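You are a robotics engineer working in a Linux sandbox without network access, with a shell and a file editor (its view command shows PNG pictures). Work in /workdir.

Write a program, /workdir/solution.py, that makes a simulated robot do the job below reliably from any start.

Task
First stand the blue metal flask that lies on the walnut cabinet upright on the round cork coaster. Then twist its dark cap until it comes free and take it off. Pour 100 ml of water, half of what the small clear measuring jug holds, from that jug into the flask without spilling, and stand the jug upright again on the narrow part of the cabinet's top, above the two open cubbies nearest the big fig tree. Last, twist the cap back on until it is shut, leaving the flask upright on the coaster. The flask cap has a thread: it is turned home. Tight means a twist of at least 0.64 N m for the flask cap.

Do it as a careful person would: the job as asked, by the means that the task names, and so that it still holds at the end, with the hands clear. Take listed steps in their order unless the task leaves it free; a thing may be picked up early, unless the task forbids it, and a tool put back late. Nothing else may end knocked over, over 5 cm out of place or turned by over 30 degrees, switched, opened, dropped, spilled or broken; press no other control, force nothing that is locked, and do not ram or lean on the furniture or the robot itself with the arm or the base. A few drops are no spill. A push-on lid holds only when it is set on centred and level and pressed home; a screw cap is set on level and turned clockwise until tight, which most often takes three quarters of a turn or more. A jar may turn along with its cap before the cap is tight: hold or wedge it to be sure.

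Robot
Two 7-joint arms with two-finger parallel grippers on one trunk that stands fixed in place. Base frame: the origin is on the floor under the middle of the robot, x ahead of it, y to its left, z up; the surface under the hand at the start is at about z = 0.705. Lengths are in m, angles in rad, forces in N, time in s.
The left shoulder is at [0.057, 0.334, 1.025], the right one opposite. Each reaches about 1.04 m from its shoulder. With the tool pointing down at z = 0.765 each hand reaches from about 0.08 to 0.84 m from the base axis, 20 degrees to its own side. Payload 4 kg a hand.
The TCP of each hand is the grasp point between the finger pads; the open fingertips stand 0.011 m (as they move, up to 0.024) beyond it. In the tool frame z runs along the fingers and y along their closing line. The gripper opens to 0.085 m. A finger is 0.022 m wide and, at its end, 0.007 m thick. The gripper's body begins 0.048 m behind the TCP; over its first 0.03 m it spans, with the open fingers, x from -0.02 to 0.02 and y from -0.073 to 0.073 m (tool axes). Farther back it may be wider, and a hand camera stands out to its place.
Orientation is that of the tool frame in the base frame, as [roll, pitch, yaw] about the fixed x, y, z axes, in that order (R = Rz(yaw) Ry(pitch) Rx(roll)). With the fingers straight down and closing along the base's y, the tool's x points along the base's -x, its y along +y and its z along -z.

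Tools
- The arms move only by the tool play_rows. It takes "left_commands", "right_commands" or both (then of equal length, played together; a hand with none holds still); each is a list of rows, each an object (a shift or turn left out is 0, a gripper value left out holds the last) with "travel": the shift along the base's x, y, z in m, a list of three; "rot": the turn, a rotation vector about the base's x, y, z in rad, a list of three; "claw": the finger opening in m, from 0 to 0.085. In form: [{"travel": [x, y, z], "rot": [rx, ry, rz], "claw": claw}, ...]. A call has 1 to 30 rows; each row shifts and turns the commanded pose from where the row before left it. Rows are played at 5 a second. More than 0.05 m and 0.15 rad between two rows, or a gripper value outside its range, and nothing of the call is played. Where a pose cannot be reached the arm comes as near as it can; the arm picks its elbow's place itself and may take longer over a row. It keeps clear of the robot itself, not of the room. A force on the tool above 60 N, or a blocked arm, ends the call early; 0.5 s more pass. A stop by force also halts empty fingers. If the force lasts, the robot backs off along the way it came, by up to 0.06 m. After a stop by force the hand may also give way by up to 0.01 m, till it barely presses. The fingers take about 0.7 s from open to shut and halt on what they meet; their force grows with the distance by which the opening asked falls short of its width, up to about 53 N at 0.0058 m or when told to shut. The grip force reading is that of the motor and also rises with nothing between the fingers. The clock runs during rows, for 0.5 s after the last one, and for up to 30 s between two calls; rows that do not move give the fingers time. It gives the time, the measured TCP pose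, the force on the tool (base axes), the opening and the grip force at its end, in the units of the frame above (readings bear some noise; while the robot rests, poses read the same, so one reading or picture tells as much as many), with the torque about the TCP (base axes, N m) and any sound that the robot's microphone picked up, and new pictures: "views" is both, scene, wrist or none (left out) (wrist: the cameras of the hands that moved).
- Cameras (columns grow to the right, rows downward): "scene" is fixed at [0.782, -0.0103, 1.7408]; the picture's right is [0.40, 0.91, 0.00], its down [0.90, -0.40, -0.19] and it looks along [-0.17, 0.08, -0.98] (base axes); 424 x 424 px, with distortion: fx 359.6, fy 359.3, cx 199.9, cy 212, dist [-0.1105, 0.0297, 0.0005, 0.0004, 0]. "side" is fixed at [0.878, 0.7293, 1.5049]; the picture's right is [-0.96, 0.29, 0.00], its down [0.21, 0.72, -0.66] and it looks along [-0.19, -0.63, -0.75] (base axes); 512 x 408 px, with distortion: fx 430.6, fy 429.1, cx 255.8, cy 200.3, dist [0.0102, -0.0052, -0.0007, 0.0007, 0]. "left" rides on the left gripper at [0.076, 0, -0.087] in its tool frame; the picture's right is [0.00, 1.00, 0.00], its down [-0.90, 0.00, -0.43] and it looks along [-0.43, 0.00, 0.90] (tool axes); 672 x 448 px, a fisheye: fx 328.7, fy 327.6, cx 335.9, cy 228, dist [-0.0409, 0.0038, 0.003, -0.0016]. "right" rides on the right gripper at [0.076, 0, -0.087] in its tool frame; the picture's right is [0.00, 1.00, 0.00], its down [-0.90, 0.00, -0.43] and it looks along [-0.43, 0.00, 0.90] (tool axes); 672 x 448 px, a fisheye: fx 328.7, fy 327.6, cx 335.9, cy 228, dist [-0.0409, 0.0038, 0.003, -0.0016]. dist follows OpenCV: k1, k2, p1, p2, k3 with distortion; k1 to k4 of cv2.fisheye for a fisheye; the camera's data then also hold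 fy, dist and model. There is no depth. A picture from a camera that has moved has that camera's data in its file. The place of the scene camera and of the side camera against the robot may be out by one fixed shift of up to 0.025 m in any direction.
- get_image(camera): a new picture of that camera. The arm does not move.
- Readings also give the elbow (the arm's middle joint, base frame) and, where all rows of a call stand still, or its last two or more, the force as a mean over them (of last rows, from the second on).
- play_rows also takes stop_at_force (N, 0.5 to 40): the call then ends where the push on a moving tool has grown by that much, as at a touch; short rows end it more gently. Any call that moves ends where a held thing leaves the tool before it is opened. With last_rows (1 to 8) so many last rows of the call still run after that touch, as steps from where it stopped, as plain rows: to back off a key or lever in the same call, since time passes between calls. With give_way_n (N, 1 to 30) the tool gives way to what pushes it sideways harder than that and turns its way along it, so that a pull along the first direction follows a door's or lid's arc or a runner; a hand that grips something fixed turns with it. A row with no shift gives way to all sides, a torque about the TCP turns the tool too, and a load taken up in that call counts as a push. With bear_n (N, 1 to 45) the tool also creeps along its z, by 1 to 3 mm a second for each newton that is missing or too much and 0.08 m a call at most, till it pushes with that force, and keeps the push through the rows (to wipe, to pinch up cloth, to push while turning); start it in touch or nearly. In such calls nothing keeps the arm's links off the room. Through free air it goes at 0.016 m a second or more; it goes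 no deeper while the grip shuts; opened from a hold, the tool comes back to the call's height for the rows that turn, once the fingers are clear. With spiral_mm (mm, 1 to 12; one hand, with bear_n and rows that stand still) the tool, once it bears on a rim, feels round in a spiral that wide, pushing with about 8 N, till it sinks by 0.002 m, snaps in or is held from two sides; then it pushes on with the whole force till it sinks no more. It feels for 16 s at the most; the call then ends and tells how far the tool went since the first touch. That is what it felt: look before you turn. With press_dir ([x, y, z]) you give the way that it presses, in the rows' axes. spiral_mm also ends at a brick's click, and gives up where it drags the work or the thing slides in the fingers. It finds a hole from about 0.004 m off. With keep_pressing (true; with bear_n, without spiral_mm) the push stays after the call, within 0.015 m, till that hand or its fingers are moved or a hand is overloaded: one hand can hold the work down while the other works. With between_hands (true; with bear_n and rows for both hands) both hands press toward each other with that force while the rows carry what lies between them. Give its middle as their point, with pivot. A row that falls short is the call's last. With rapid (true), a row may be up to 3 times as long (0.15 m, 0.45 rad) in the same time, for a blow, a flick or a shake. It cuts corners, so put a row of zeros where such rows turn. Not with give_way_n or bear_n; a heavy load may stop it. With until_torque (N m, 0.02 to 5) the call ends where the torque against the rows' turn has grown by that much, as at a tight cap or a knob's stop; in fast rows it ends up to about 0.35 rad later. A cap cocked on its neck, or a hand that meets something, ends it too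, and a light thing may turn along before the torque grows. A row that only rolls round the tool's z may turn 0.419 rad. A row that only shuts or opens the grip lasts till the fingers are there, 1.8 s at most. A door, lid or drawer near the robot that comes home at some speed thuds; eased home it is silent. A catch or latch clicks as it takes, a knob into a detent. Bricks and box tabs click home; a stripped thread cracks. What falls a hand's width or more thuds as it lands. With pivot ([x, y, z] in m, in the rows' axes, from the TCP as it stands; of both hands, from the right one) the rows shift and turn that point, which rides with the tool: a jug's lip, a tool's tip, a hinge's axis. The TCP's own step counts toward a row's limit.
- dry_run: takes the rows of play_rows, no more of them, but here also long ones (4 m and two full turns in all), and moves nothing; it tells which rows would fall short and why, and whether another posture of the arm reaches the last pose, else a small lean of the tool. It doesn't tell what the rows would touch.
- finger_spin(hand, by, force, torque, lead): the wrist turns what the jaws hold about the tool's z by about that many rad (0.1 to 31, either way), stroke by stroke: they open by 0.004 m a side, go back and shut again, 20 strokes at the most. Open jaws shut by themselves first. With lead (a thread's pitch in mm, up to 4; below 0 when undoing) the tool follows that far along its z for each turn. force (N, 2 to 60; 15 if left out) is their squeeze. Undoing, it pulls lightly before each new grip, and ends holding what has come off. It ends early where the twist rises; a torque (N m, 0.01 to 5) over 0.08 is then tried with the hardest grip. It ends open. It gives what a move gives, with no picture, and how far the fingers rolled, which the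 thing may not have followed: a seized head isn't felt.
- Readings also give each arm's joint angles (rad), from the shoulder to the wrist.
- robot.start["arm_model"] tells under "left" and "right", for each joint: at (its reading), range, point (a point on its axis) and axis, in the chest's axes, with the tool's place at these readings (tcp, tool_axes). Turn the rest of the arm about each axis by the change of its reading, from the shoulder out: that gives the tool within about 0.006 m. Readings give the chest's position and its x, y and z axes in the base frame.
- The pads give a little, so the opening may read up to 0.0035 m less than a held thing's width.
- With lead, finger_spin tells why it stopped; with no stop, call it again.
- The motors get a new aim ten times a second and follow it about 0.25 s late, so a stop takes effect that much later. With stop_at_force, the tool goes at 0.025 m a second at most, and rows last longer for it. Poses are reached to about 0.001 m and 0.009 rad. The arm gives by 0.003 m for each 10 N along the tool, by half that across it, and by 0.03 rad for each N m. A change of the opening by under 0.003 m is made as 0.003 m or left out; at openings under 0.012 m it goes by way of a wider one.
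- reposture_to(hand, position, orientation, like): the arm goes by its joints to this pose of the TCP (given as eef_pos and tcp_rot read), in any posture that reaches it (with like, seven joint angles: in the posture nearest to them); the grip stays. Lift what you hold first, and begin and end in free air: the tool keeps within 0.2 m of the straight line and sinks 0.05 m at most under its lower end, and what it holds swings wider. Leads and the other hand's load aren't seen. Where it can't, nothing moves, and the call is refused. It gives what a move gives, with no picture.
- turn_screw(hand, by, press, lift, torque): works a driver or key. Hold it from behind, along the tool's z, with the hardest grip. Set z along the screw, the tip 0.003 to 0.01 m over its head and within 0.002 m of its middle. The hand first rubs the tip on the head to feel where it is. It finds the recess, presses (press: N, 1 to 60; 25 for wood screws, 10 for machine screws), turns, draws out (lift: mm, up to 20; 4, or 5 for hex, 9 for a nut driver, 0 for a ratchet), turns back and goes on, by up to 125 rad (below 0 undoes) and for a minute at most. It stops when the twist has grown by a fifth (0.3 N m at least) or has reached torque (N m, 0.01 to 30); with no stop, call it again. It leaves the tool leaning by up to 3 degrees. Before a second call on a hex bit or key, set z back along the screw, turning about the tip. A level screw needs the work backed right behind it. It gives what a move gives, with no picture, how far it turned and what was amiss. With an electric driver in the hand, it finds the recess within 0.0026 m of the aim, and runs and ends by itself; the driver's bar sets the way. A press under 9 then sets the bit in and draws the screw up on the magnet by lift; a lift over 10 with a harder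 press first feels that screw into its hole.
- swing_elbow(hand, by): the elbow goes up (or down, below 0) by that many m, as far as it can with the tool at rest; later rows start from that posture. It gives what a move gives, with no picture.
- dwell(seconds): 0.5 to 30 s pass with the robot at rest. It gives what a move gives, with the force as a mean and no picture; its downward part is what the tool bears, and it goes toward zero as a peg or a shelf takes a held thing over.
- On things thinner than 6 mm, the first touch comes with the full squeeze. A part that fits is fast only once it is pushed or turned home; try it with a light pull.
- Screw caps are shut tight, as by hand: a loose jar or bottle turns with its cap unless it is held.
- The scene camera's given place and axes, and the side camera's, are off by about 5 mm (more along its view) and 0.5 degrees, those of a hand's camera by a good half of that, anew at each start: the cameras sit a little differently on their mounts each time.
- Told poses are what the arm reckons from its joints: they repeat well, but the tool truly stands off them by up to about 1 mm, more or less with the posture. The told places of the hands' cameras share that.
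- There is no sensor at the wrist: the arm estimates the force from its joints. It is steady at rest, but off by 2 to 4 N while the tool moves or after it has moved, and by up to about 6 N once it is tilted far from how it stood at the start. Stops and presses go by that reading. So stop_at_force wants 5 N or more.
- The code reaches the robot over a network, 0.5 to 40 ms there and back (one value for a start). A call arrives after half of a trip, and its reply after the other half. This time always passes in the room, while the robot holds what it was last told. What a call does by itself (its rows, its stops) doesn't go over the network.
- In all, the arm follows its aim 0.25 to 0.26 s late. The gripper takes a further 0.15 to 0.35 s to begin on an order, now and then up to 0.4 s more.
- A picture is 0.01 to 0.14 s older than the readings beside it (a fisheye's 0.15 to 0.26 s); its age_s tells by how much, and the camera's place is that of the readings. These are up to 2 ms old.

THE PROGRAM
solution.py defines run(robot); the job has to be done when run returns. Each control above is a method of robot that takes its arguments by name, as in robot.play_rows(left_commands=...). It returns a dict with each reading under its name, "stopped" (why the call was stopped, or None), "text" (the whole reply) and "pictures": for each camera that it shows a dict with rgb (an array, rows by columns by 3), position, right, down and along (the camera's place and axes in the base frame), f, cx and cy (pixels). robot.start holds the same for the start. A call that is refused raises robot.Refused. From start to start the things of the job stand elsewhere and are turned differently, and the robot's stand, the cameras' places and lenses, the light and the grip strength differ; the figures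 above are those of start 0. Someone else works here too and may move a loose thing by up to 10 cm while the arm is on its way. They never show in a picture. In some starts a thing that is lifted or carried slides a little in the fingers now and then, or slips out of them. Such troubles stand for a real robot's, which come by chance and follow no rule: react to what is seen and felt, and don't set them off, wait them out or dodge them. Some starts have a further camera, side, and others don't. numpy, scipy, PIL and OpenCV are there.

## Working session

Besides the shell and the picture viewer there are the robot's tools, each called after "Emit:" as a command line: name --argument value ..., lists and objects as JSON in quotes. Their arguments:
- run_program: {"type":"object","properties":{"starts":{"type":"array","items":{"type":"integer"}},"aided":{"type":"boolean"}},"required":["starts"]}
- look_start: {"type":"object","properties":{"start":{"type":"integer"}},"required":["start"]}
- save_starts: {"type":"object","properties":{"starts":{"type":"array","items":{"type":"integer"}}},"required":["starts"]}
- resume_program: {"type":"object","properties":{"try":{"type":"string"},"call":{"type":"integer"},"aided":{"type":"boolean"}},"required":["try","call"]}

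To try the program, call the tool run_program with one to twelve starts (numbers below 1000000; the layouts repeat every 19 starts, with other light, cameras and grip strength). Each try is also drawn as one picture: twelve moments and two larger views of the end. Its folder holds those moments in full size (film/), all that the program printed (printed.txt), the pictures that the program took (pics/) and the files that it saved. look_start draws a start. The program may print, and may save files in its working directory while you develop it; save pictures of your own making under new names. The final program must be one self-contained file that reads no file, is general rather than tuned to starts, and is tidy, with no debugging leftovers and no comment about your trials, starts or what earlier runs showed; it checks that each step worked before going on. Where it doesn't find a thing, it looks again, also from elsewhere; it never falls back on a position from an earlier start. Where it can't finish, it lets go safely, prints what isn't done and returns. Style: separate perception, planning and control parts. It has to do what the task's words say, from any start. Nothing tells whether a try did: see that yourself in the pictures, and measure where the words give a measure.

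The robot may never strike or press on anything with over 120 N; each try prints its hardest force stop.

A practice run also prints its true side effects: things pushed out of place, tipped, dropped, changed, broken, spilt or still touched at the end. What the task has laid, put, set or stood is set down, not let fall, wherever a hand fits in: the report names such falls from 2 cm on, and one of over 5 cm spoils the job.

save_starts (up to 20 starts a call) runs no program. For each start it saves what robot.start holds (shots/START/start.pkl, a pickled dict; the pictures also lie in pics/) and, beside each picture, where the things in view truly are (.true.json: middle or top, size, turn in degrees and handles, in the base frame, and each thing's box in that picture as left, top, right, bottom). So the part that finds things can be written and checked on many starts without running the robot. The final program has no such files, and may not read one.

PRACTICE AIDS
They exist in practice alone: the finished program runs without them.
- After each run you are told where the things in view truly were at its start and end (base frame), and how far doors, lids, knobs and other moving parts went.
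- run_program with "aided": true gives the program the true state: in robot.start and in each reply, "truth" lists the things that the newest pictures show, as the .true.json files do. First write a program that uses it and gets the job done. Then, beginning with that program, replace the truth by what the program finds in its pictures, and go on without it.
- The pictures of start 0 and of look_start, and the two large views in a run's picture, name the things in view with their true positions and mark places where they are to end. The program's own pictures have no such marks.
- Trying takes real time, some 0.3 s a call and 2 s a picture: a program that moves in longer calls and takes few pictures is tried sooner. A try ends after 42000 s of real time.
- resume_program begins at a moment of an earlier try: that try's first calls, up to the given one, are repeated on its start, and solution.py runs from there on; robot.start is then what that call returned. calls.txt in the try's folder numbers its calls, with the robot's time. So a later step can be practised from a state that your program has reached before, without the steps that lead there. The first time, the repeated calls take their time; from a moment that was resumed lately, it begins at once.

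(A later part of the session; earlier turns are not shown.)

```bash
cd /workdir; ls; wc -l src/*; cat build.sh; md5sum solution.py dev/final_A.py
```

```text
__pycache__
build.sh
crop.py
dev
lst.py
mont.py
pics
runs
shots
solution.py
src
src_bak10
src_bak11
src_bak12
src_bak13
src_bak14
src_bak6
src_bak7
src_bak8
src_bak9
start0
tile.py
v
    13 src/00_head.py
   264 src/10_geometry.py
   166 src/20_views.py
   201 src/22_shapes.py
   285 src/25_eyes.py
   289 src/30_plan.py
   356 src/35_moves.py
   178 src/40_control.py
   227 src/45_crew.py
   481 src/50_job.py
  2460 total
#!/bin/bash
# build.sh [dev files..] : solution.py = src parts (+ dev parts)
cd /workdir; python3 - "$@" <<'P'
import sys,glob
parts=sorted(glob.glob('src/[0-9]*.py'))+sys.argv[1:]
open('solution.py','w').write('\n\n\n'.join(open(p).read().strip('\n') for p in parts).replace('Rotation\n\n\n#','Rotation\n\n#')+'\n')
P
python3 -m py_compile solution.py && wc -l solution.py
1f16ebe88037dc42dead112679e14fb6  solution.py
1f16ebe88037dc42dead112679e14fb6  dev/final_A.py
```

```bash
cd /workdir; cat src/50_job*
```

```text
# ----------------------------------------------------------------------------------------------
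# The job
# ----------------------------------------------------------------------------------------------

POUR_ML, LEEWAY_ML, GAUGE_ML = 100.0, 12.0, 8.0
LEAD, THREAD = 0.004 / (2 * np.pi), rad(450)
TIGHT_NM = 1.1


class Job(Crew):
    """The steps of the job. The worker holds the flask and pours; the twister sees to the cap."""

    STEPS, TROUBLES = 45, 12

    def __init__(self, robot):
        super().__init__(robot)
        self.worker = self.twister = None
        self.shared = self.shut = False
        self.filled, self.poured, self.pourings = None, 0.0, 0
        self.unscrewed = 0.0

    def run(self):
        troubles, upset = 0, False
        for _ in range(self.STEPS):
            try:
                step = self.survey if self.world is None else self.recover if upset else self.next_step()
                if step is None:
                    break
                step()
                upset = False
            except Exception as trouble:
                print(f"Trouble: {trouble}.")
                troubles, upset = troubles + 1, True
                if troubles == self.TROUBLES:
                    break

    def next_step(self):
        """What is to be done next, as things stand now."""
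        self.glance()
        if self.filled is None:
            return self.measure_fill
        if not self.shared:
            return self.share_out
        if not self.on_coaster():
            return self.stand_flask
        if not self.has_water():
            return self.open_flask if self.world.capped else self.pour
        if not self.jug_is_away():
            return self.move_jug_away
        return None if self.shut else self.shut_flask

    def on_coaster(self):
        flask = self.world.flask
        return flask is not None and not lies(flask) and span(flask[:3, 3], self.world.seat) < 0.013

    def has_water(self):
        return self.poured > POUR_ML - LEEWAY_ML or self.pourings > 2

    def jug_is_away(self):
        return self.world.jug is not None and self.world.cabinet.margin(self.world.jug[:3, 3], True) > JUG_RIM_R

    def undone(self):
        seen = self.world is not None and self.world.coaster is not None
        done = {"stand the flask on the coaster": seen and self.on_coaster(),
                "take off its cap": seen and (self.pourings or not self.world.capped),
                "pour 100 ml into it": abs(self.poured - POUR_ML) < LEEWAY_ML,
                "stand the jug on the narrow top": self.pourings and self.jug_is_away(),
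                "shut the flask again": self.shut}
        return [part for part, is_done in done.items() if not is_done]

    def clear_hands(self):
        """Sets down what the hands hold and takes them away from the things."""
        arms = sorted(self.arms.values(), key=lambda arm: arm is self.worker)
        with contextlib.suppress(Trouble):
            self.unload(arms[0])
        for arm in arms[::-1]:
            self.unload(arm)
        for arm in arms:
            self.stand_by(arm)

    def recover(self):
        self.clear_hands()
        for thing in ("flask", "jug"):
            self.find(thing, *self.arms.values())
        self.sees("scene", "coaster")
        if self.world.cap is None and not lies(self.world.flask) and self.unscrewed > THREAD / 2:
            self.world.capped = self.eyes.capped(self.world, HANDS)
        for thing in ("jug", "flask"):
            self.look_closely(thing)
        self.shared = False
        if not self.world.capped:
            self.bring_cap_back()

    def wind_down(self):
        for _ in range(2):
                if self.world is not None and self.world.coaster is not None:
                    self.clear_hands()
                break
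        if self.undone():
            print(f"Not done: {'; '.join(self.undone())}.")

    # Survey, and who does what

    def survey(self):
        cabinet = self.eyes.cabinet()
        if cabinet is None:
            for arm in self.arms.values():
                arm.move([shifted(arm.aim, (-0.05, 0.0, 0.04))], FREE)
            raise Trouble("the cabinet is not to be seen")
        self.world = World(cabinet)
        try:
            for thing in [thing for thing in ("coaster", "flask", "jug") if not self.sees("scene", thing)]:
                self.search(thing)
            for thing in ("jug", "flask"):
                self.look_closely(thing)
            self.eyes.refine(self.world)
        except Trouble:
            self.world = None
            raise

    def twist_plans(self, world, worker, elsewhere=True):
        """Ways for one hand to hold the flask, on the coaster if possible, that let the other get at the cap."""
        holding, chain = Planner(worker.chain, world), self.partner(worker).chain
        for station in [None, *self.shared_spots(world)] if elsewhere else [None]:
            plans = []
            for hold in best_routes(worker.chain, holding.holds(station), near=worker.q, enough=5):
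                bodies = arm_bodies(worker.chain, hold.postures[-1], hold.grip.width)
                twisting = Planner(chain, world.but(flask=hold.goal), bodies)
                twists = best_routes(chain, twisting.twists(CAP_GRIPS), enough=4)
                takes = twisting.cap_takes(twist.grip for twist in twists)
                if twists and (world.cap is None or best_routes(chain, takes, enough=1)):
                    hold.score += twists[0].score
                    plans.append(hold)
            if plans:
                return ranked(plans)
        return []

    def share_out(self):
        """Picks the worker, and moves the jug first if it is in the way or out of the worker's reach."""
        stood = self.world.but(flask=standing(self.world.seat), capped=True, cap=None)
        middle = (self.world.seat + self.world.jug[:3, 3]) / 2
        arms = sorted(self.nearest(middle), key=lambda arm: arm is not self.worker)
        for elsewhere, worker in itertools.product((False, True), arms):
            self.worker, self.twister, self.shared = worker, self.partner(worker), True
            pourer = Planner(worker.chain, stood.but(capped=False))
            if self.twist_plans(stood, worker, elsewhere):
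                if self.has_water() or best(pourer.pours(), 1) or best(pourer.stagings(pourer), 1):
                    return
            for arm in [] if self.has_water() else arms:
                for move in itertools.islice(Planner(arm.chain, self.world).stagings(pourer), 3):
                    if self.twist_plans(stood.but(jug=move.goal), worker, elsewhere):
                        return self.stage_jug(arm, pourer)
        self.shared = False
        raise Trouble("the things are out of reach")

    def stage_jug(self, arm, pourer):
        """Stands the jug where the worker can take it by the handle and pour."""
        route = self.take(arm, "jug", lambda: ranked(self.planner(arm).stagings(pourer), 3))
        self.carry(arm, [route.goal], "a better place for the jug")
        self.find("jug", arm)

    # The flask

    def shared_spots(self, world):
        """Free spots for the flask, those that are handy for both arms first."""
        spots = Planner(self.worker.chain, world).free_spots("flask", 0.07)
        awkward = np.max([np.abs(span(spots, arm.chain.shoulder) - 0.7) for arm in self.arms.values()], 0)
        return list(spots[np.argsort(awkward)[:8]])

    def stand_flask(self):
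        if arm := self.ablest(lambda planner: planner.flask_moves(self.world.seat), self.twister):
            self.raise_flask(arm, self.world.seat)
            return self.onto_coaster(arm)
        self.pass_flask_on()

    def pass_flask_on(self):
        """Where no arm reaches both the flask and the coaster, one stands the flask where the other gets at it."""
        for spot, arm in itertools.product(self.shared_spots(self.world), self.arms.values()):
            giver = Planner(arm.chain, self.world)
            taker = Planner(self.partner(arm).chain, self.world.but(flask=standing(spot)))
            if best(giver.flask_moves(spot), 1) and best(taker.flask_moves(self.world.seat), 1):
                self.raise_flask(arm, spot)
                self.carry(arm, [spot], "a place that both hands reach")
                return self.find("flask", arm)
        raise Trouble("the flask is out of reach")

    def raise_flask(self, arm, spot):
        """Takes the flask and, if it lies, swings it upright over this spot."""
        self.stand_by(self.partner(arm))
        self.take(arm, "flask", lambda: ranked(self.planner(arm).flask_moves(spot)))
        if lies(arm.held):
            self.turn_over(arm, self.planner(arm).stand_ups(arm.grip, arm.held, spot), LOADED)

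    def onto_coaster(self, arm):
        self.glance()
        self.sees(self.partner(arm).hand, "coaster")
        self.carry(arm, [self.world.seat], "the coaster")
        self.find("flask", arm)
        self.sees(arm.hand, "coaster")

    def hold_flask(self):
        """The worker grips the flask, and takes it to where the twister can work if that is not the coaster."""
        worker = self.worker
        self.stand_by(self.twister)
        route = self.take(worker, "flask", lambda: self.twist_plans(self.world, worker))
        if len(route.legs) > 1:
            self.carry(worker, [route.goal], "a place that both hands reach", leave=False)
        self.world.flask = settled("flask", worker.held, self.world)

    def leave_flask(self):
        """The twister makes way, and the worker lets go of the flask on the coaster."""
        self.stand_by(self.twister)
        if span(self.world.flask[:3, 3], self.world.seat) > COASTER_R:
            self.world.flask = None
            self.onto_coaster(self.worker)
        else:
            self.worker.let_go()
            self.find("flask", self.worker)

    # The cap

    def twist_routes(self, grips):
        """The worker never stands quite as it was planned, and may use up some of the margin."""
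        planner = self.planner(self.twister)
        planner.bodies = planner.bodies - [0, 0, 0, 0.008]
        return best_routes(self.twister.chain, planner.twists(grips), near=self.twister.q)

    def reach_cap_on_flask(self):
        """Brings the twister's fingers about the cap; gives the flask's foot and the yaws of the strokes."""
        twister = self.twister
        route = self.travel_to(twister, self.twist_routes(CAP_GRIPS), "the cap")
        twister.claw(FULL_OPEN)
        self.sees(twister.hand, "flask")
        foot = self.world.flask[:3, 3]
        twister.enter(route.grip, cap_seat(standing(foot + self.cap_rise(), route.yaws[0])) @ route.grip.tool)
        return foot, route.yaws

    def cap_rise(self):
        return LEAD * np.clip(self.unscrewed, 0, THREAD) * UP

    def grip_cap(self):
        if not self.twister.close():
            raise Trouble("the cap is not on the flask")

    def cap_is_loose(self):
        """Pulls the cap a little, and sees whether the flask in the other hand comes along."""
        twister, rest, apart = self.twister, self.twister.aim, self.twister.pose[2, 3] - self.worker.pose[2, 3]
        twister.go([shifted(rest, 0.008 * UP)], CREEP)
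        if twister.pose[2, 3] - self.worker.pose[2, 3] - apart > 0.0058:
            return True
        twister.go([rest], CREEP)
        return False

    def unscrew(self, foot, yaws):
        """Turns the cap, stroke by stroke, until it comes free, and stands it on the top."""
        twister, (low, high) = self.twister, yaws
        for _ in range(int(3 * THREAD / (high - low))):
            self.grip_cap()
            twister.swing(foot + self.cap_rise(), (low, high), LEAD * (high - low), 0.13)
            self.unscrewed += high - low
            if self.unscrewed > 0.6 * THREAD and self.cap_is_loose():
                break
            twister.release()
            twister.swing(foot + self.cap_rise(), (high, low), 0.0, 0.14)
        else:
            raise Trouble("the cap does not come off")
        self.world.capped, self.unscrewed, twister.taken_from = False, THREAD, None
        self.take_cap_away(foot, (high, low))

    def cap_over(self, foot, height, yaw):
        """The twister's pose that holds the cap this high over its seat."""
        return cap_seat(standing(foot + height * UP, yaw)) @ self.twister.grip.tool

    def take_cap_away(self, foot, yaws):
        """Lifts the cap, makes sure that it hangs clear of the neck, and stands it on the top."""
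        twister = self.twister
        twister.move([self.cap_over(foot, 0.05, yaws[0])], NEAR)
        twister.swing(foot + 0.05 * UP, yaws, 0.0, 0.14)
        self.track(twister)
        twister.move([self.cap_over(foot, 0.05, yaws[1])], NEAR)
        twister.move([shifted(twister.aim, -0.10 * level(yaws[1]))], LEVEL)
        routes = best_routes(twister.chain, self.planner(twister).cap_puts(twister.grip), near=twister.q)
        self.set_down(twister, self.travel_to(twister, routes, "a place for the cap").goal)
        twister.let_go()
        self.find("cap", twister)

    def right_cap(self):
        """Turns a cap that has come to lie on its side or on its top until it stands upright; tells if it does."""
        for _ in range(4):
            self.look_closely("cap")
            if stands(self.world.cap) or not (arm := self.ablest(Planner.cap_turns, self.twister)):
                break
            goal = self.take(arm, "cap", lambda: ranked(self.planner(arm).cap_turns())).goal
            self.turn_over(arm, self.planner(arm).turnovers(arm.grip, arm.held, [(0.0, goal)]), LEVEL)
            self.set_down(arm, goal)
            arm.let_go()
        return stands(self.world.cap)

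    def bring_cap_back(self):
        """Stands a cap that has strayed upright on a spot that is handy for the twister, if a hand can get at it."""
        with contextlib.suppress(Trouble):
            self.find("cap", *self.arms.values())
        if self.world.cap is None or not self.right_cap():
            return
        spots = self.planner(self.twister).cap_spots()
        if span(self.world.cap[:3, 3], spots[0]) < 0.1:
            return
        for arm in (self.twister, self.worker):
            if best(self.planner(arm).cap_moves(spots), 1):
                self.take(arm, "cap", lambda: ranked(self.planner(arm).cap_moves(spots), 4))
                self.carry(arm, spots, "a place for the cap")
                return self.find("cap", arm)

    def open_flask(self):
        self.hold_flask()
        self.unscrew(*self.reach_cap_on_flask())
        self.leave_flask()

    def fetch_cap(self):
        """Takes the cap from the top to beside the flask's neck; gives the yaws of the strokes."""
        twister = self.twister
        grips = [route.grip for route in self.twist_routes(CAP_GRIPS)]
        grips = sorted(set(grips), key=grips.index)
        for _ in range(4):
            self.take(twister, "cap",
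                      lambda: best_routes(twister.chain, self.planner(twister).cap_takes(grips), near=twister.q))
            twister.move([shifted(twister.aim, 0.1 * UP)], LEVEL)
            self.track(twister)
            if not twister.grip.has_slid:
                break
            self.unload(twister)
            self.find("cap", twister)
        else:
            raise Trouble("the cap keeps sliding in the fingers")
        routes = [route.reversed() for route in self.twist_routes([twister.grip])]
        return self.travel_to(twister, routes, "the flask").yaws

    def set_cap_on(self, foot, yaws):
        """Lowers the cap over the neck, feeling for it if it meets the rim; tells whether it sits on the thread."""
        twister, (low, high) = self.twister, yaws

        def sits():
            return twister.held[2, 3] < cap_seat(standing(foot + self.cap_rise()))[2, 3] + 0.007
        self.track(twister)
        twister.move([self.cap_over(foot, 0.05, low)], LEVEL)
        twister.swing(foot + 0.05 * UP, (low, high), 0.0, 0.14)
        self.track(twister)
        if twister.grip.has_slid:
            return False
        twister.move([self.cap_over(foot, 0.03, high)], NEAR)
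        twister.lower(self.cap_over(foot, LEAD * THREAD - 0.003, high), 8)
        if not sits():
            twister.feel_for_hole()
        return sits()

    def screw(self, foot, yaws):
        """Turns the cap, which the twister holds at the end of a stroke, until two strokes in a row stop."""
        twister, (low, high), stops = self.twister, yaws, 0
        while stops < 2:
            if self.unscrewed < -2 * THREAD:
                raise Trouble("the cap does not get tight")
            limit = TIGHT_NM if self.unscrewed > -0.3 * THREAD else 0.75 * TIGHT_NM
            start = foot + self.cap_rise() - 0.001 * UP
            drop = LEAD * np.clip(self.unscrewed, 0, high - low)
            stopped = twister.swing(start, (high, low), -drop, 0.08, until_torque=limit)
            yaw = high - wrap(high - bearing(twister.held[:3, 0]))
            self.unscrewed -= high - yaw
            stops = (stops + 1 if high - yaw < rad(25) else 1) if stopped else 0
            twister.release()
            twister.swing(foot + self.cap_rise(), (yaw, high if stops < 2 else low), 0.0, 0.14)
            if stops < 2:
                self.grip_cap()

    def shut_flask(self):
        twister = self.twister
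        if not self.world.capped:
            self.find("cap")
        self.hold_flask()
        if self.world.capped:
            foot, yaws = self.reach_cap_on_flask()
            twister.swing(foot + self.cap_rise(), yaws, 0.0, 0.14)
            self.grip_cap()
        for attempt in itertools.count():
            if self.world.capped:
                self.screw(foot, yaws)
                if self.unscrewed < 0.5 * THREAD:
                    break
                print("The cap got stiff too soon and is taken off again.")
                self.unscrew(foot, yaws)
            if attempt == 4:
                raise Trouble("the cap does not go on")
            yaws = self.fetch_cap()
            self.sees(twister.hand, "flask")
            foot = self.world.flask[:3, 3]
            self.world.capped = self.set_cap_on(foot, yaws)
            if not self.world.capped:
                self.take_cap_away(foot, yaws[::-1])
        self.shut = True
        twister.let_go()
        self.leave_flask()

    # The water

    def measure_fill(self):
        """The jug is said to hold twice the amount to pour; a clearly different reading overrules that."""
        self.filled = 2 * POUR_ML
        seen = self.gauge()
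        if seen and abs(seen - self.filled) > GAUGE_ML:
            self.filled = seen

    def pour(self):
        worker, twister = self.worker, self.twister
        if not best(self.planner(worker).pours(), 1):
            return self.stage_jug(worker, self.planner(worker))
        self.take(worker, "jug", lambda: ranked(self.planner(worker).pours(), 24))
        self.lift(worker)
        route = self.onward(worker, self.planner(worker).tilts(worker.grip, worker.held), "pour")
        swept = arm_bodies(worker.chain, route.postures[::3], FULL_OPEN, worker.grip)
        target = apply(self.world.flask, MOUTH_H * UP) - 0.03 * level(route.azimuth)
        self.look_at(twister, target, (0.28, 0.34, 0.42, 0.52), (50, 40, 60, 30), rad(35), swept)
        self.watch_flask()
        worker.move(route.legs[0].keys[1:], LEVEL)
        self.tip(route.azimuth)
        self.put_jug_away(worker)

    def watch_flask(self):
        before = self.world.flask
        if not self.sees(self.twister.hand, "flask"):
            self.sees("scene", "flask")
        if differs(before, self.world.flask, 0.012, 0.5):
            raise Trouble("the flask is no longer where it was")

    def tip(self, azimuth):
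        """Tips the jug till it keeps no more than it is to keep, waits for the stream to end, and rights it."""
        worker = self.worker

        def keys(*tilts):
            return [pouring_pose(self.world.flask, azimuth, tilt) @ worker.grip.tool for tilt in tilts]
        to_keep = self.filled - POUR_ML
        steepest, brim = tilt_keeping(to_keep), tilt_keeping(self.filled - self.poured) - rad(4)
        self.track(worker)
        worker.move(keys(0, rad(20), rad(40), POUR_READY), LEVEL)
        try:
            self.watch_flask()
            self.track(worker)
            worker.move(keys(POUR_READY), NEAR)
            self.pourings += 1
            rows = paced([worker.aim, *keys(brim)], LEVEL) + paced(keys(brim, steepest), POURING)
            if worker.play(rows):
                raise Trouble("the jug met something while it poured")
            worker.move(keys(steepest), POURING)
            worker.wait(2.5)
            self.poured, self.eyes.water = POUR_ML, height_of(to_keep)
        finally:
            if worker.grip:
                worker.go(keys(POUR_READY, rad(40), rad(20), 0), LEVEL)

    def put_jug_away(self, arm):
        def leaves_room(route):
            return self.twist_plans(self.world.but(jug=route.goal), self.worker, False)
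        self.carry(arm, self.planner(arm).jug_spots(), "the narrow top", enough=20, suits=leaves_room)
        self.find("jug", arm)
        left = self.gauge()
        if left:
            self.poured = self.filled - left

    def move_jug_away(self):
        for arm in self.nearest(self.world.jug[:3, 3]):
            if best(self.planner(arm).jug_moves(), 1):
                self.take(arm, "jug", lambda: ranked(self.planner(arm).jug_moves(), 4))
                return self.put_jug_away(arm)
        raise Trouble("the jug is out of reach")


def run(robot):
    job = Job(robot)
    try:
        job.run()
    finally:
        job.wind_down()
```

```bash
cd /workdir; cat src/35_moves.py
```

```text
# ----------------------------------------------------------------------------------------------
# Planning: grips, and the routes for each part of the job
# ----------------------------------------------------------------------------------------------

class Grip:
    """How a hand takes a thing: the tool's pose in the thing's frame, the opening before, and the width held.

    approach tells from how far back along its fingers, and from how much higher, the hand comes.
    """

    def __init__(self, thing, tool, opening, width, cost=0.0, approach=(0.10, 0.0)):
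        self.thing, self.tool, self.opening, self.width = thing, tool, opening, width
        self.cost, self.approach, self.weight, self.unslid = cost, approach, WEIGHTS[thing], self

    @property
    def balls(self):
        return moved_balls(inverse(self.tool), SHAPES[self.thing])

    def before(self, T):
        return shifted(backed(T, self.approach[0]), self.approach[1] * UP)

    @property
    def has_slid(self):
        return differs(self.tool, self.unslid.tool, 0.005, 0.1)

    def slid_to(self, tool):
        slid = copy.copy(self)
        slid.tool = tool
        return slid


def spread(step, limit):
    """Angles about zero, the smallest first."""
    return rad(sorted(range(-limit, limit + 1, step), key=abs))


def round_grips(thing, height, pitches):
    return [Grip(thing, pose(height * UP, facing(0, rad(pitch))), FULL_OPEN, 2 * FLASK_R, 0.1 * rank)
            for rank, pitch in enumerate(pitches)]


def turning_grips(pitches, cost, short=0.003, approach=(0.10, 0.0)):
    """Grips on the cap with the hand either way up; at a pitch below zero the hand comes from its open end."""
    tools = (pose(CAP_H / 2 * UP, facing(0, rad(pitch), roll)) for pitch in pitches for roll in (0, np.pi))
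    return [Grip("cap", backed(tool, short), FULL_OPEN, 2 * FLASK_R, cost, approach) for tool in tools]


def handle_grip(yaw, pitch, height, opening, width, cost):
    on_handle = pose((HANDLE_X, 0, height), turn(y=-HANDLE_SLANT) @ facing(rad(yaw), rad(pitch)))
    return Grip("jug", backed(on_handle, 0.006), opening, width, cost)


def rim_grip(angle, side, pitch):
    on_wall = pose((jug_radius(0.128), 0, 0.134), turn(y=rad(5)) @ facing(side * np.pi / 2, rad(pitch)))
    return Grip("jug", pose(R=turn(z=rad(angle))) @ on_wall, 0.04, 0.007, 0.3 + (60 - pitch) / 50, (0.0, 0.07))


STAND_GRIPS = round_grips("flask", 0.14, (20, 30, 10, 40, 0))
HOLD_GRIPS = round_grips("flask", 0.06, (12, 20))
CAP_GRIPS = round_grips("cap", CAP_H - 0.019, (35, 45, 30, 60))
RIGHTING_GRIPS, UPENDING_GRIPS = turning_grips((35, 55), 0.0), turning_grips((-35, -55, -70), 6.0)
LEVEL_GRIPS = turning_grips((0,), 2.0, 0.008, (0.04, 0.055))
POUR_GRIPS = [handle_grip(yaw, pitch, 0.085, 0.032, 0.010, 0.1 * rank)
              for rank, pitch in enumerate((20, 10, 30)) for yaw in (-90, 90)]
JUG_GRIPS = ([handle_grip(0, pitch, 0.10, 0.05, 0.021, 0.0) for pitch in (30, 15, 50)] + POUR_GRIPS
             + [rim_grip(sign * angle, side, pitch) for pitch in (60, 50, 75) for angle in range(50, 151, 20)
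                for sign in (1, -1) for side in (1, -1)])

# Shifts out of a tight place: away from the shoulder, to the left, and up.
OUTLETS = [(-0.03, 0, 0.12), (-0.12, 0, 0.08), (-0.10, 0, 0.22), (0, 0, 0.14), (0.06, 0, 0.13),
           (0, 0.05, 0.14), (0, -0.05, 0.14), (0.05, 0.08, 0.08), (0.05, -0.08, 0.08)]


def cap_seat(flask):
    return flask @ pose((FLASK_H - CAP_H) * UP)


def pouring_pose(flask, azimuth, tilt):
    """The jug at this tilt: its lip closes in on the mouth, and stays over it once water can run."""
    tilts = (0, rad(40), POUR_READY)
    short, above = np.interp(tilt, tilts, (0.075, 0.035, 0.008)), np.interp(tilt, tilts, (0.045, 0.035, 0.020))
    R = turn(z=azimuth) @ turn(y=tilt)
    return pose(flask[:3, 3] + (MOUTH_H + above) * UP - short * level(azimuth) - R @ JUG_LIP, R)


class Planner:
    """Routes for one arm in a given world, past the given bodies of the other arm."""

    def __init__(self, chain, world, bodies=None):
        self.chain, self.world, self.bodies = chain, world, bodies

    def room(self, **changes):
        return Room(self.world.but(**changes), self.bodies)

    def heading(self, point):
        return bearing(point - self.chain.shoulder)

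    def feasible(self, *legs):
        return Route(legs).rate(self.chain)

    def reach(self, grip, place):
        T = place @ grip.tool
        return Leg([grip.before(T), T], self.room(**{grip.thing: place}), grip.opening,
                   hand_room=self.room(**{grip.thing: None}))

    def leave(self, grip, place):
        return self.reach(grip, place).reversed()

    def carry(self, grip, places, aloft=False):
        """A thing that stands right at the wall may be lifted along it."""
        room, load_room, cabinet = self.room(**{grip.thing: None}), self.room(**{grip.thing: None}), self.world.cabinet
        from_top = places[0][2, 3] < TOP_Z + 0.045 and len(places) > 1
        if from_top:
            shape = moved_balls(places[0], SHAPES[grip.thing])
            hindmost = ((shape[:, :3] - cabinet.origin) @ cabinet.back + shape[:, 3]).max()
            load_room.wall = max(room.wall, hindmost + 0.013)
        return Leg([P @ grip.tool for P in places], room, grip.width, grip, None, load_room, aloft, from_top)

    def upright_ways(self, A, B):
        """Places of a thing on its way from A to B: straight, by a detour toward the arm, or over everything."""
        low = max(A[2, 3], B[2, 3], TOP_Z + 0.05)
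        off_wall = -0.01 * self.world.cabinet.back * (A[2, 3] < TOP_Z + 0.02)
        a, b = shifted(at_height(A, low), off_wall), at_height(B, low)
        middle = between(a, b, [0.5])[0]
        yield 0.0, [A, a, b, B]
        for detour in (0.10, 0.20):
            yield detour, [A, a, shifted(middle, -detour * level(self.heading(middle[:3, 3]))), b, B]
        yield 0.4, [A, a, at_height(a, TOP_Z + 0.28), at_height(B, TOP_Z + 0.28), B]

    def turned_places(self, grip, foot, step, limit):
        """Upright places at this foot, by how far they turn the hand from the arm's own heading."""
        for offset in spread(step, limit):
            yield abs(offset), standing(foot, self.heading(foot) + offset - bearing(grip.tool[:3, 2]))

    def looks(self, target, distance, dips, outward, opening):
        """Poses of an empty hand whose camera looks at the target from this distance, about this steeply."""
        for offset, (rank, dip), roll in itertools.product(spread(20, 40), enumerate(rad(dips)), (0, np.pi)):
            yaw = self.heading(target) + self.chain.inward * outward + offset
            R = facing(yaw, dip - np.cos(roll) * CAMERA_DIP, roll)
            T = pose(target - R @ (CAMERA_AT + distance * CAMERA_ALONG), R)
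            yield Route([Leg([T], self.room(), opening)], (0.3 + 2 * abs(outward)) * abs(offset) + 0.2 * rank)

    def turnovers(self, grip, start, goals):
        """Legs that swing the held thing through the air into one of these goals, and take the hand away from it."""
        T, heights = start @ grip.tool, (0.25, 0.33) if grip.thing == "flask" else (0.08, 0.13, 0.2)
        goals = (pair for pair in goals if self.feasible(self.leave(grip, pair[1])))
        for turned, goal in goals:
            for height, long_way in itertools.product(heights, (False, True)):
                swing = sweep(at_height(T, TOP_Z + height), at_height(goal @ grip.tool, TOP_Z + height), long_way)
                places = [key @ inverse(grip.tool) for key in swing]
                yield Route([self.carry(grip, [start, places[0]]), self.carry(grip, places, aloft=True),
                             self.carry(grip, [places[-1], goal]), self.leave(grip, goal)],
                            grip.cost + 0.3 * turned, grip=grip, goal=goal)

    def stand_ups(self, grip, start, spot):
        return self.turnovers(grip, start, self.turned_places(grip, spot, 15, 45))

    def flask_moves(self, spot):
        """Take the flask, lying or standing, and stand it on this spot."""
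        flask = self.world.flask
        for grip in STAND_GRIPS:
            for place in [flask] if lies(flask) else [P for _, P in self.turned_places(grip, flask[:3, 3], 20, 40)]:
                take = self.reach(grip, place)
                if self.feasible(take):
                    moves = self.stand_ups(grip, place, spot) if lies(flask) else self.puts(grip, place, [spot])
                    yield from best_routes(self.chain, (route.after(take) for route in moves), enough=3)

    def holds(self, station=None):
        """Take the standing flask low on its body; with a station, also carry it there."""
        for grip in HOLD_GRIPS:
            for turned, place in self.turned_places(grip, self.world.flask[:3, 3], 15, 60):
                take = self.reach(grip, place)
                if station is None:
                    yield Route([take], grip.cost + 0.2 * turned, grip=grip, place=place, goal=place)
                elif self.feasible(take):
                    yield from (r.after(take, place=place) for r in self.puts(grip, place, [station], False))

    def twists(self, grips):
        """Strokes about the flask's axis from one turn of the hand to another, and the cap's way off its seat."""
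        flask, bare = self.world.flask, self.room(flask=None)
        opened = self.room(capped=False)
        heading = self.heading(flask[:3, 3])
        for width, grip, middle in itertools.product(rad([90, 70, 50, 35, 25]), grips, spread(10, 60)):
            yaws = heading + middle + width * np.linspace(-0.5, 0.5, 5)
            keys = [cap_seat(standing(flask[:3, 3], yaw)) @ grip.tool for yaw in yaws]
            lifted = [shifted(key, 0.05 * UP) for key in keys[::-1]]
            away = shifted(lifted[-1], -0.10 * level(yaws[0]))
            to_and_fro = [*keys, *keys[-2::-1], *keys[1:]]
            strokes = Leg([grip.before(keys[0]), *to_and_fro], self.room(), FULL_OPEN, hand_room=bare)
            strokes.least_bend = 0.3
            yield Route([strokes,
                         Leg([keys[-1], lifted[0]], opened, grip.width, grip, bare, bare),
                         Leg([*lifted, away], opened, grip.width, grip)],
                        grip.cost + (np.pi / 2 - width) + 0.2 * abs(middle), grip=grip, yaws=(yaws[0], yaws[-1]))

    def cap_takes(self, grips):
        """Take the cap from where it stands upright on the top."""
        for grip in grips if stands(self.world.cap) else []:
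            for turned, place in self.turned_places(grip, self.world.cap[:3, 3], 20, 60):
                yield Route([self.reach(grip, place), self.carry(grip, [place, shifted(place, 0.1 * UP)])],
                            grip.cost + 0.2 * turned, grip=grip, place=place)

    def cap_spots(self):
        """Free spots out of the way of the flask, first those that are handy for this arm and far from the edges."""
        handy = self.chain.shoulder + 0.66 * level(self.heading(self.world.seat) - self.chain.inward * rad(25))
        spots = [spot for spot in self.free_spots("cap", 0.06) if span(spot, self.world.seat) > 0.2]
        return sorted(spots, key=lambda spot: span(spot, handy) + 2 * max(0.12 - self.world.cabinet.margin(spot), 0))

    def cap_puts(self, grip):
        """Stand the held cap on the top."""
        for spot in self.cap_spots():
            for turned, goal in self.turned_places(grip, spot, 30, 30):
                yield Route([self.carry(grip, [shifted(goal, 0.1 * UP), goal]), self.leave(grip, goal)],
                            0.2 * turned, grip=grip, goal=goal)

    def cap_moves(self, spots):
        """Take the cap and stand it on one of these spots."""
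        for take in best_routes(self.chain, self.cap_takes(CAP_GRIPS)):
            moves = self.puts(take.grip, take.place, spots)
            yield from best_routes(self.chain, (route.after(take.legs[0]) for route in moves), enough=2)

    def cap_places(self, grip, cap):
        """The cap in this place under the turns about its own axis that suit the grip, by how far they are off."""
        if lies(cap):
            return [(abs(spin), cap @ pose(R=turn(z=spin))) for spin in spread(20, 20)]
        foot = at_height(cap, TOP_Z)[:3, 3]
        square = [(0.0, standing(foot, bearing(self.world.cabinet.back)))]
        places = square if grip in LEVEL_GRIPS else self.turned_places(grip, foot, 20, 40)
        return [(turned, place if stands(cap) else turned_over(place)) for turned, place in places]

    def cap_swings(self, cap, grips, ends):
        """Take the cap from this place and swing it over into one of these."""
        for grip in grips:
            for turned, place in self.cap_places(grip, cap):
                take = self.reach(grip, place)
                if self.feasible(take):
                    moves = self.turnovers(grip, place, (pair for end in ends for pair in self.cap_places(grip, end)))
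                    routes = (route.after(take, cost=route.cost + 0.5 * turned) for route in moves)
                    yield from best_routes(self.chain, routes, enough=2)

    def cap_turns(self):
        """Take a cap that has tipped over and stand it upright.

        Failing that, stand it upside down at the front edge: there a level hand can take it and roll it over.
        """
        cap, cabinet = self.world.cap, self.world.cabinet
        spots = self.free("cap", cabinet.point(0.042 - cabinet.HALF_DEPTH, np.linspace(-0.2, 0.2, 9)))
        edge = [pose(spot) for spot in sorted(spots, key=lambda spot: span(spot, cap[:3, 3]))]
        yield from self.cap_swings(cap, RIGHTING_GRIPS, [pose(spot) for spot in self.cap_spots()[:5]])
        yield from self.cap_swings(cap, LEVEL_GRIPS, edge)
        rolls = filter(None, (best(self.cap_swings(turned_over(end), LEVEL_GRIPS, [end])) for end in edge))
        yield from self.cap_swings(cap, UPENDING_GRIPS, [turned_over(roll.goal) for roll in ranked(rolls, len(edge))])

    def tilt(self, grip, azimuth):
        places = [pouring_pose(self.world.flask, azimuth, tilt) for tilt in (0, rad(40), POUR_READY, POUR_STEEPEST)]
        return Leg([P @ grip.tool for P in places], self.room(jug=None), grip.width, grip,
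                   load_room=self.room(jug=None, flask=None))

    def tilts(self, grip, start):
        """Bring the held jug to the flask and tip it."""
        for turned, place in self.turned_places(grip, self.world.flask[:3, 3], 12, 72):
            azimuth = bearing(place[:3, 0])
            tilt = self.tilt(grip, azimuth)
            if self.feasible(tilt):
                for detour, way in self.upright_ways(start, pouring_pose(self.world.flask, azimuth, 0)):
                    yield Route([self.carry(grip, way), tilt], grip.cost + detour + 0.1 * turned,
                                grip=grip, azimuth=azimuth)

    def pours(self):
        """Take the jug where it stands and pour from it."""
        for grip in POUR_GRIPS:
            take = self.reach(grip, self.world.jug)
            if self.feasible(take):
                yield from best_routes(self.chain, (r.after(take) for r in self.tilts(grip, self.world.jug)), enough=4)

    def puts(self, grip, start, goals, leave=True):
        """Stand the held thing on one of these goals: whole poses, or spots where any turn will do."""
        for rank, spot in enumerate(goals):
            for turned, goal in [(0.0, spot)] if spot.ndim == 2 else self.turned_places(grip, spot, 15, 60):
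                end = self.leave(grip, goal)
                if self.feasible(self.carry(grip, [goal]), end):
                    for detour, way in self.upright_ways(start, goal):
                        yield Route([self.carry(grip, way)] + [end] * leave,
                                    grip.cost + detour + 0.2 * turned + 0.03 * rank, grip=grip, goal=goal)

    def free_spots(self, thing, margin, narrow_only=False):
        return self.free(thing, self.world.cabinet.spots(margin, narrow_only))

    def free(self, thing, spots):
        """Those of the spots on which this thing would stand well clear of all else."""
        radius = JUG_RIM_R if thing == "jug" else FLASK_R
        gaps = self.room(**{thing: None}).clearance((spots + 0.03 * UP)[:, None], radius, False)
        return spots[(gaps > 0.04) & (span(spots, self.world.seat) > COASTER_R + radius + 0.05)]

    def jug_spots(self):
        """Free spots on the narrow top, those near its middle first."""
        middle = self.world.cabinet.point(-0.02, 0.08)
        return sorted(self.free_spots("jug", 0.085, True), key=lambda spot: span(spot, middle))

    def jug_moves(self):
        """Take the jug and stand it on the narrow top."""
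        for grip in JUG_GRIPS:
            take = self.reach(grip, self.world.jug)
            if self.feasible(take):
                moves = self.puts(grip, self.world.jug, self.jug_spots())
                yield from best_routes(self.chain, (route.after(take) for route in moves), enough=2)

    def stagings(self, pourer):
        """Move the jug to a place and a turn from which the pourer can take it by the handle and pour."""
        jug = self.world.jug
        takes = best_routes(self.chain, (Route([self.reach(g, jug)], g.cost, grip=g) for g in JUG_GRIPS), enough=12)
        handy = pourer.chain.shoulder + 0.68 * level(pourer.heading(self.world.seat) - pourer.chain.inward * rad(22))
        spots = sorted(self.free_spots("jug", 0.085), key=lambda spot: span(spot, handy))
        for foot, side in itertools.product(spots[:40:4], POUR_GRIPS[:2]):
            for turned, goal in pourer.turned_places(side, foot, 25, 75):
                moves = (Route([take.legs[0], self.carry(take.grip, way), self.leave(take.grip, goal)],
                               take.cost + detour + 0.2 * turned, grip=take.grip, goal=goal)
                         for take in takes[:6] if self.feasible(self.leave(take.grip, goal))
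                         for detour, way in self.upright_ways(jug, goal))
                for move in best_routes(self.chain, moves, enough=3)[:1]:
                    pour = next(Planner(pourer.chain, pourer.world.but(jug=goal), pourer.bodies).pours(), None)
                    if pour:
                        move.score += pour.score
                        yield move

    def outlets(self, q, T, opening, load):
        """Straight ways from a pose into freer air: where each ends, and the posture there."""
        yield T, q
        for shift in OUTLETS:
            end = shifted(T, turn(z=self.heading(T[:3, 3])) @ shift)
            way = Route([Leg([T, end], self.room(), opening, load, escape=True)])
            if way.rate(self.chain, q):
                yield end, way.postures[-1]

    def transit(self, q, T, route, opening, load):
        """A way from the posture q and pose T to the route's start: poses, then postures (or none), then poses."""
        room = self.room()
        ends = (q, T), (route.postures[0], route.start)
        pairs = list(itertools.product(*(itertools.islice(self.outlets(*end, opening, load), 4) for end in ends)))
        pairs.sort(key=lambda pair: gap(T, pair[0][0])[0] + gap(route.start, pair[1][0])[0])
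        for long_way, ((A, _), (B, _)) in itertools.product((False, True), pairs):
            keys = [T, *sweep(A, B, long_way), route.start]
            whole = Route([Leg(keys, room, opening, load, escape=True), *route.legs], route.cost)
            if whole.rate(self.chain, q) and whole.score > route.score - 0.7:
                return keys, None, None
        for lift, ((A, a), (B, b)) in itertools.product((0.0, 0.3), pairs):
            raised = lift * np.eye(7)[1]
            stops = [a, a - raised, b - raised, b] if lift else [a, b]
            postures = np.concatenate([np.linspace(*ends, 25) for ends in zip(stops, stops[1:])])
            tools, joints, _ = self.chain.forward(postures)
            leg, arm_gaps = Leg([], room, opening, load), room.arm_clearance(joints)
            needed = np.clip(min(leg.tool_clearance(tools[[0, -1]]), *arm_gaps[[0, -1]]) - 0.008, 0.02, 0.045)
            borne = self.chain.strain(postures, joints, tools, load).max() < self.chain.LIFTS_NM
            if borne and min(leg.tool_clearance(tools), arm_gaps.min()) > needed:
                return [T, A], stops, [B, route.start]
        return None
```

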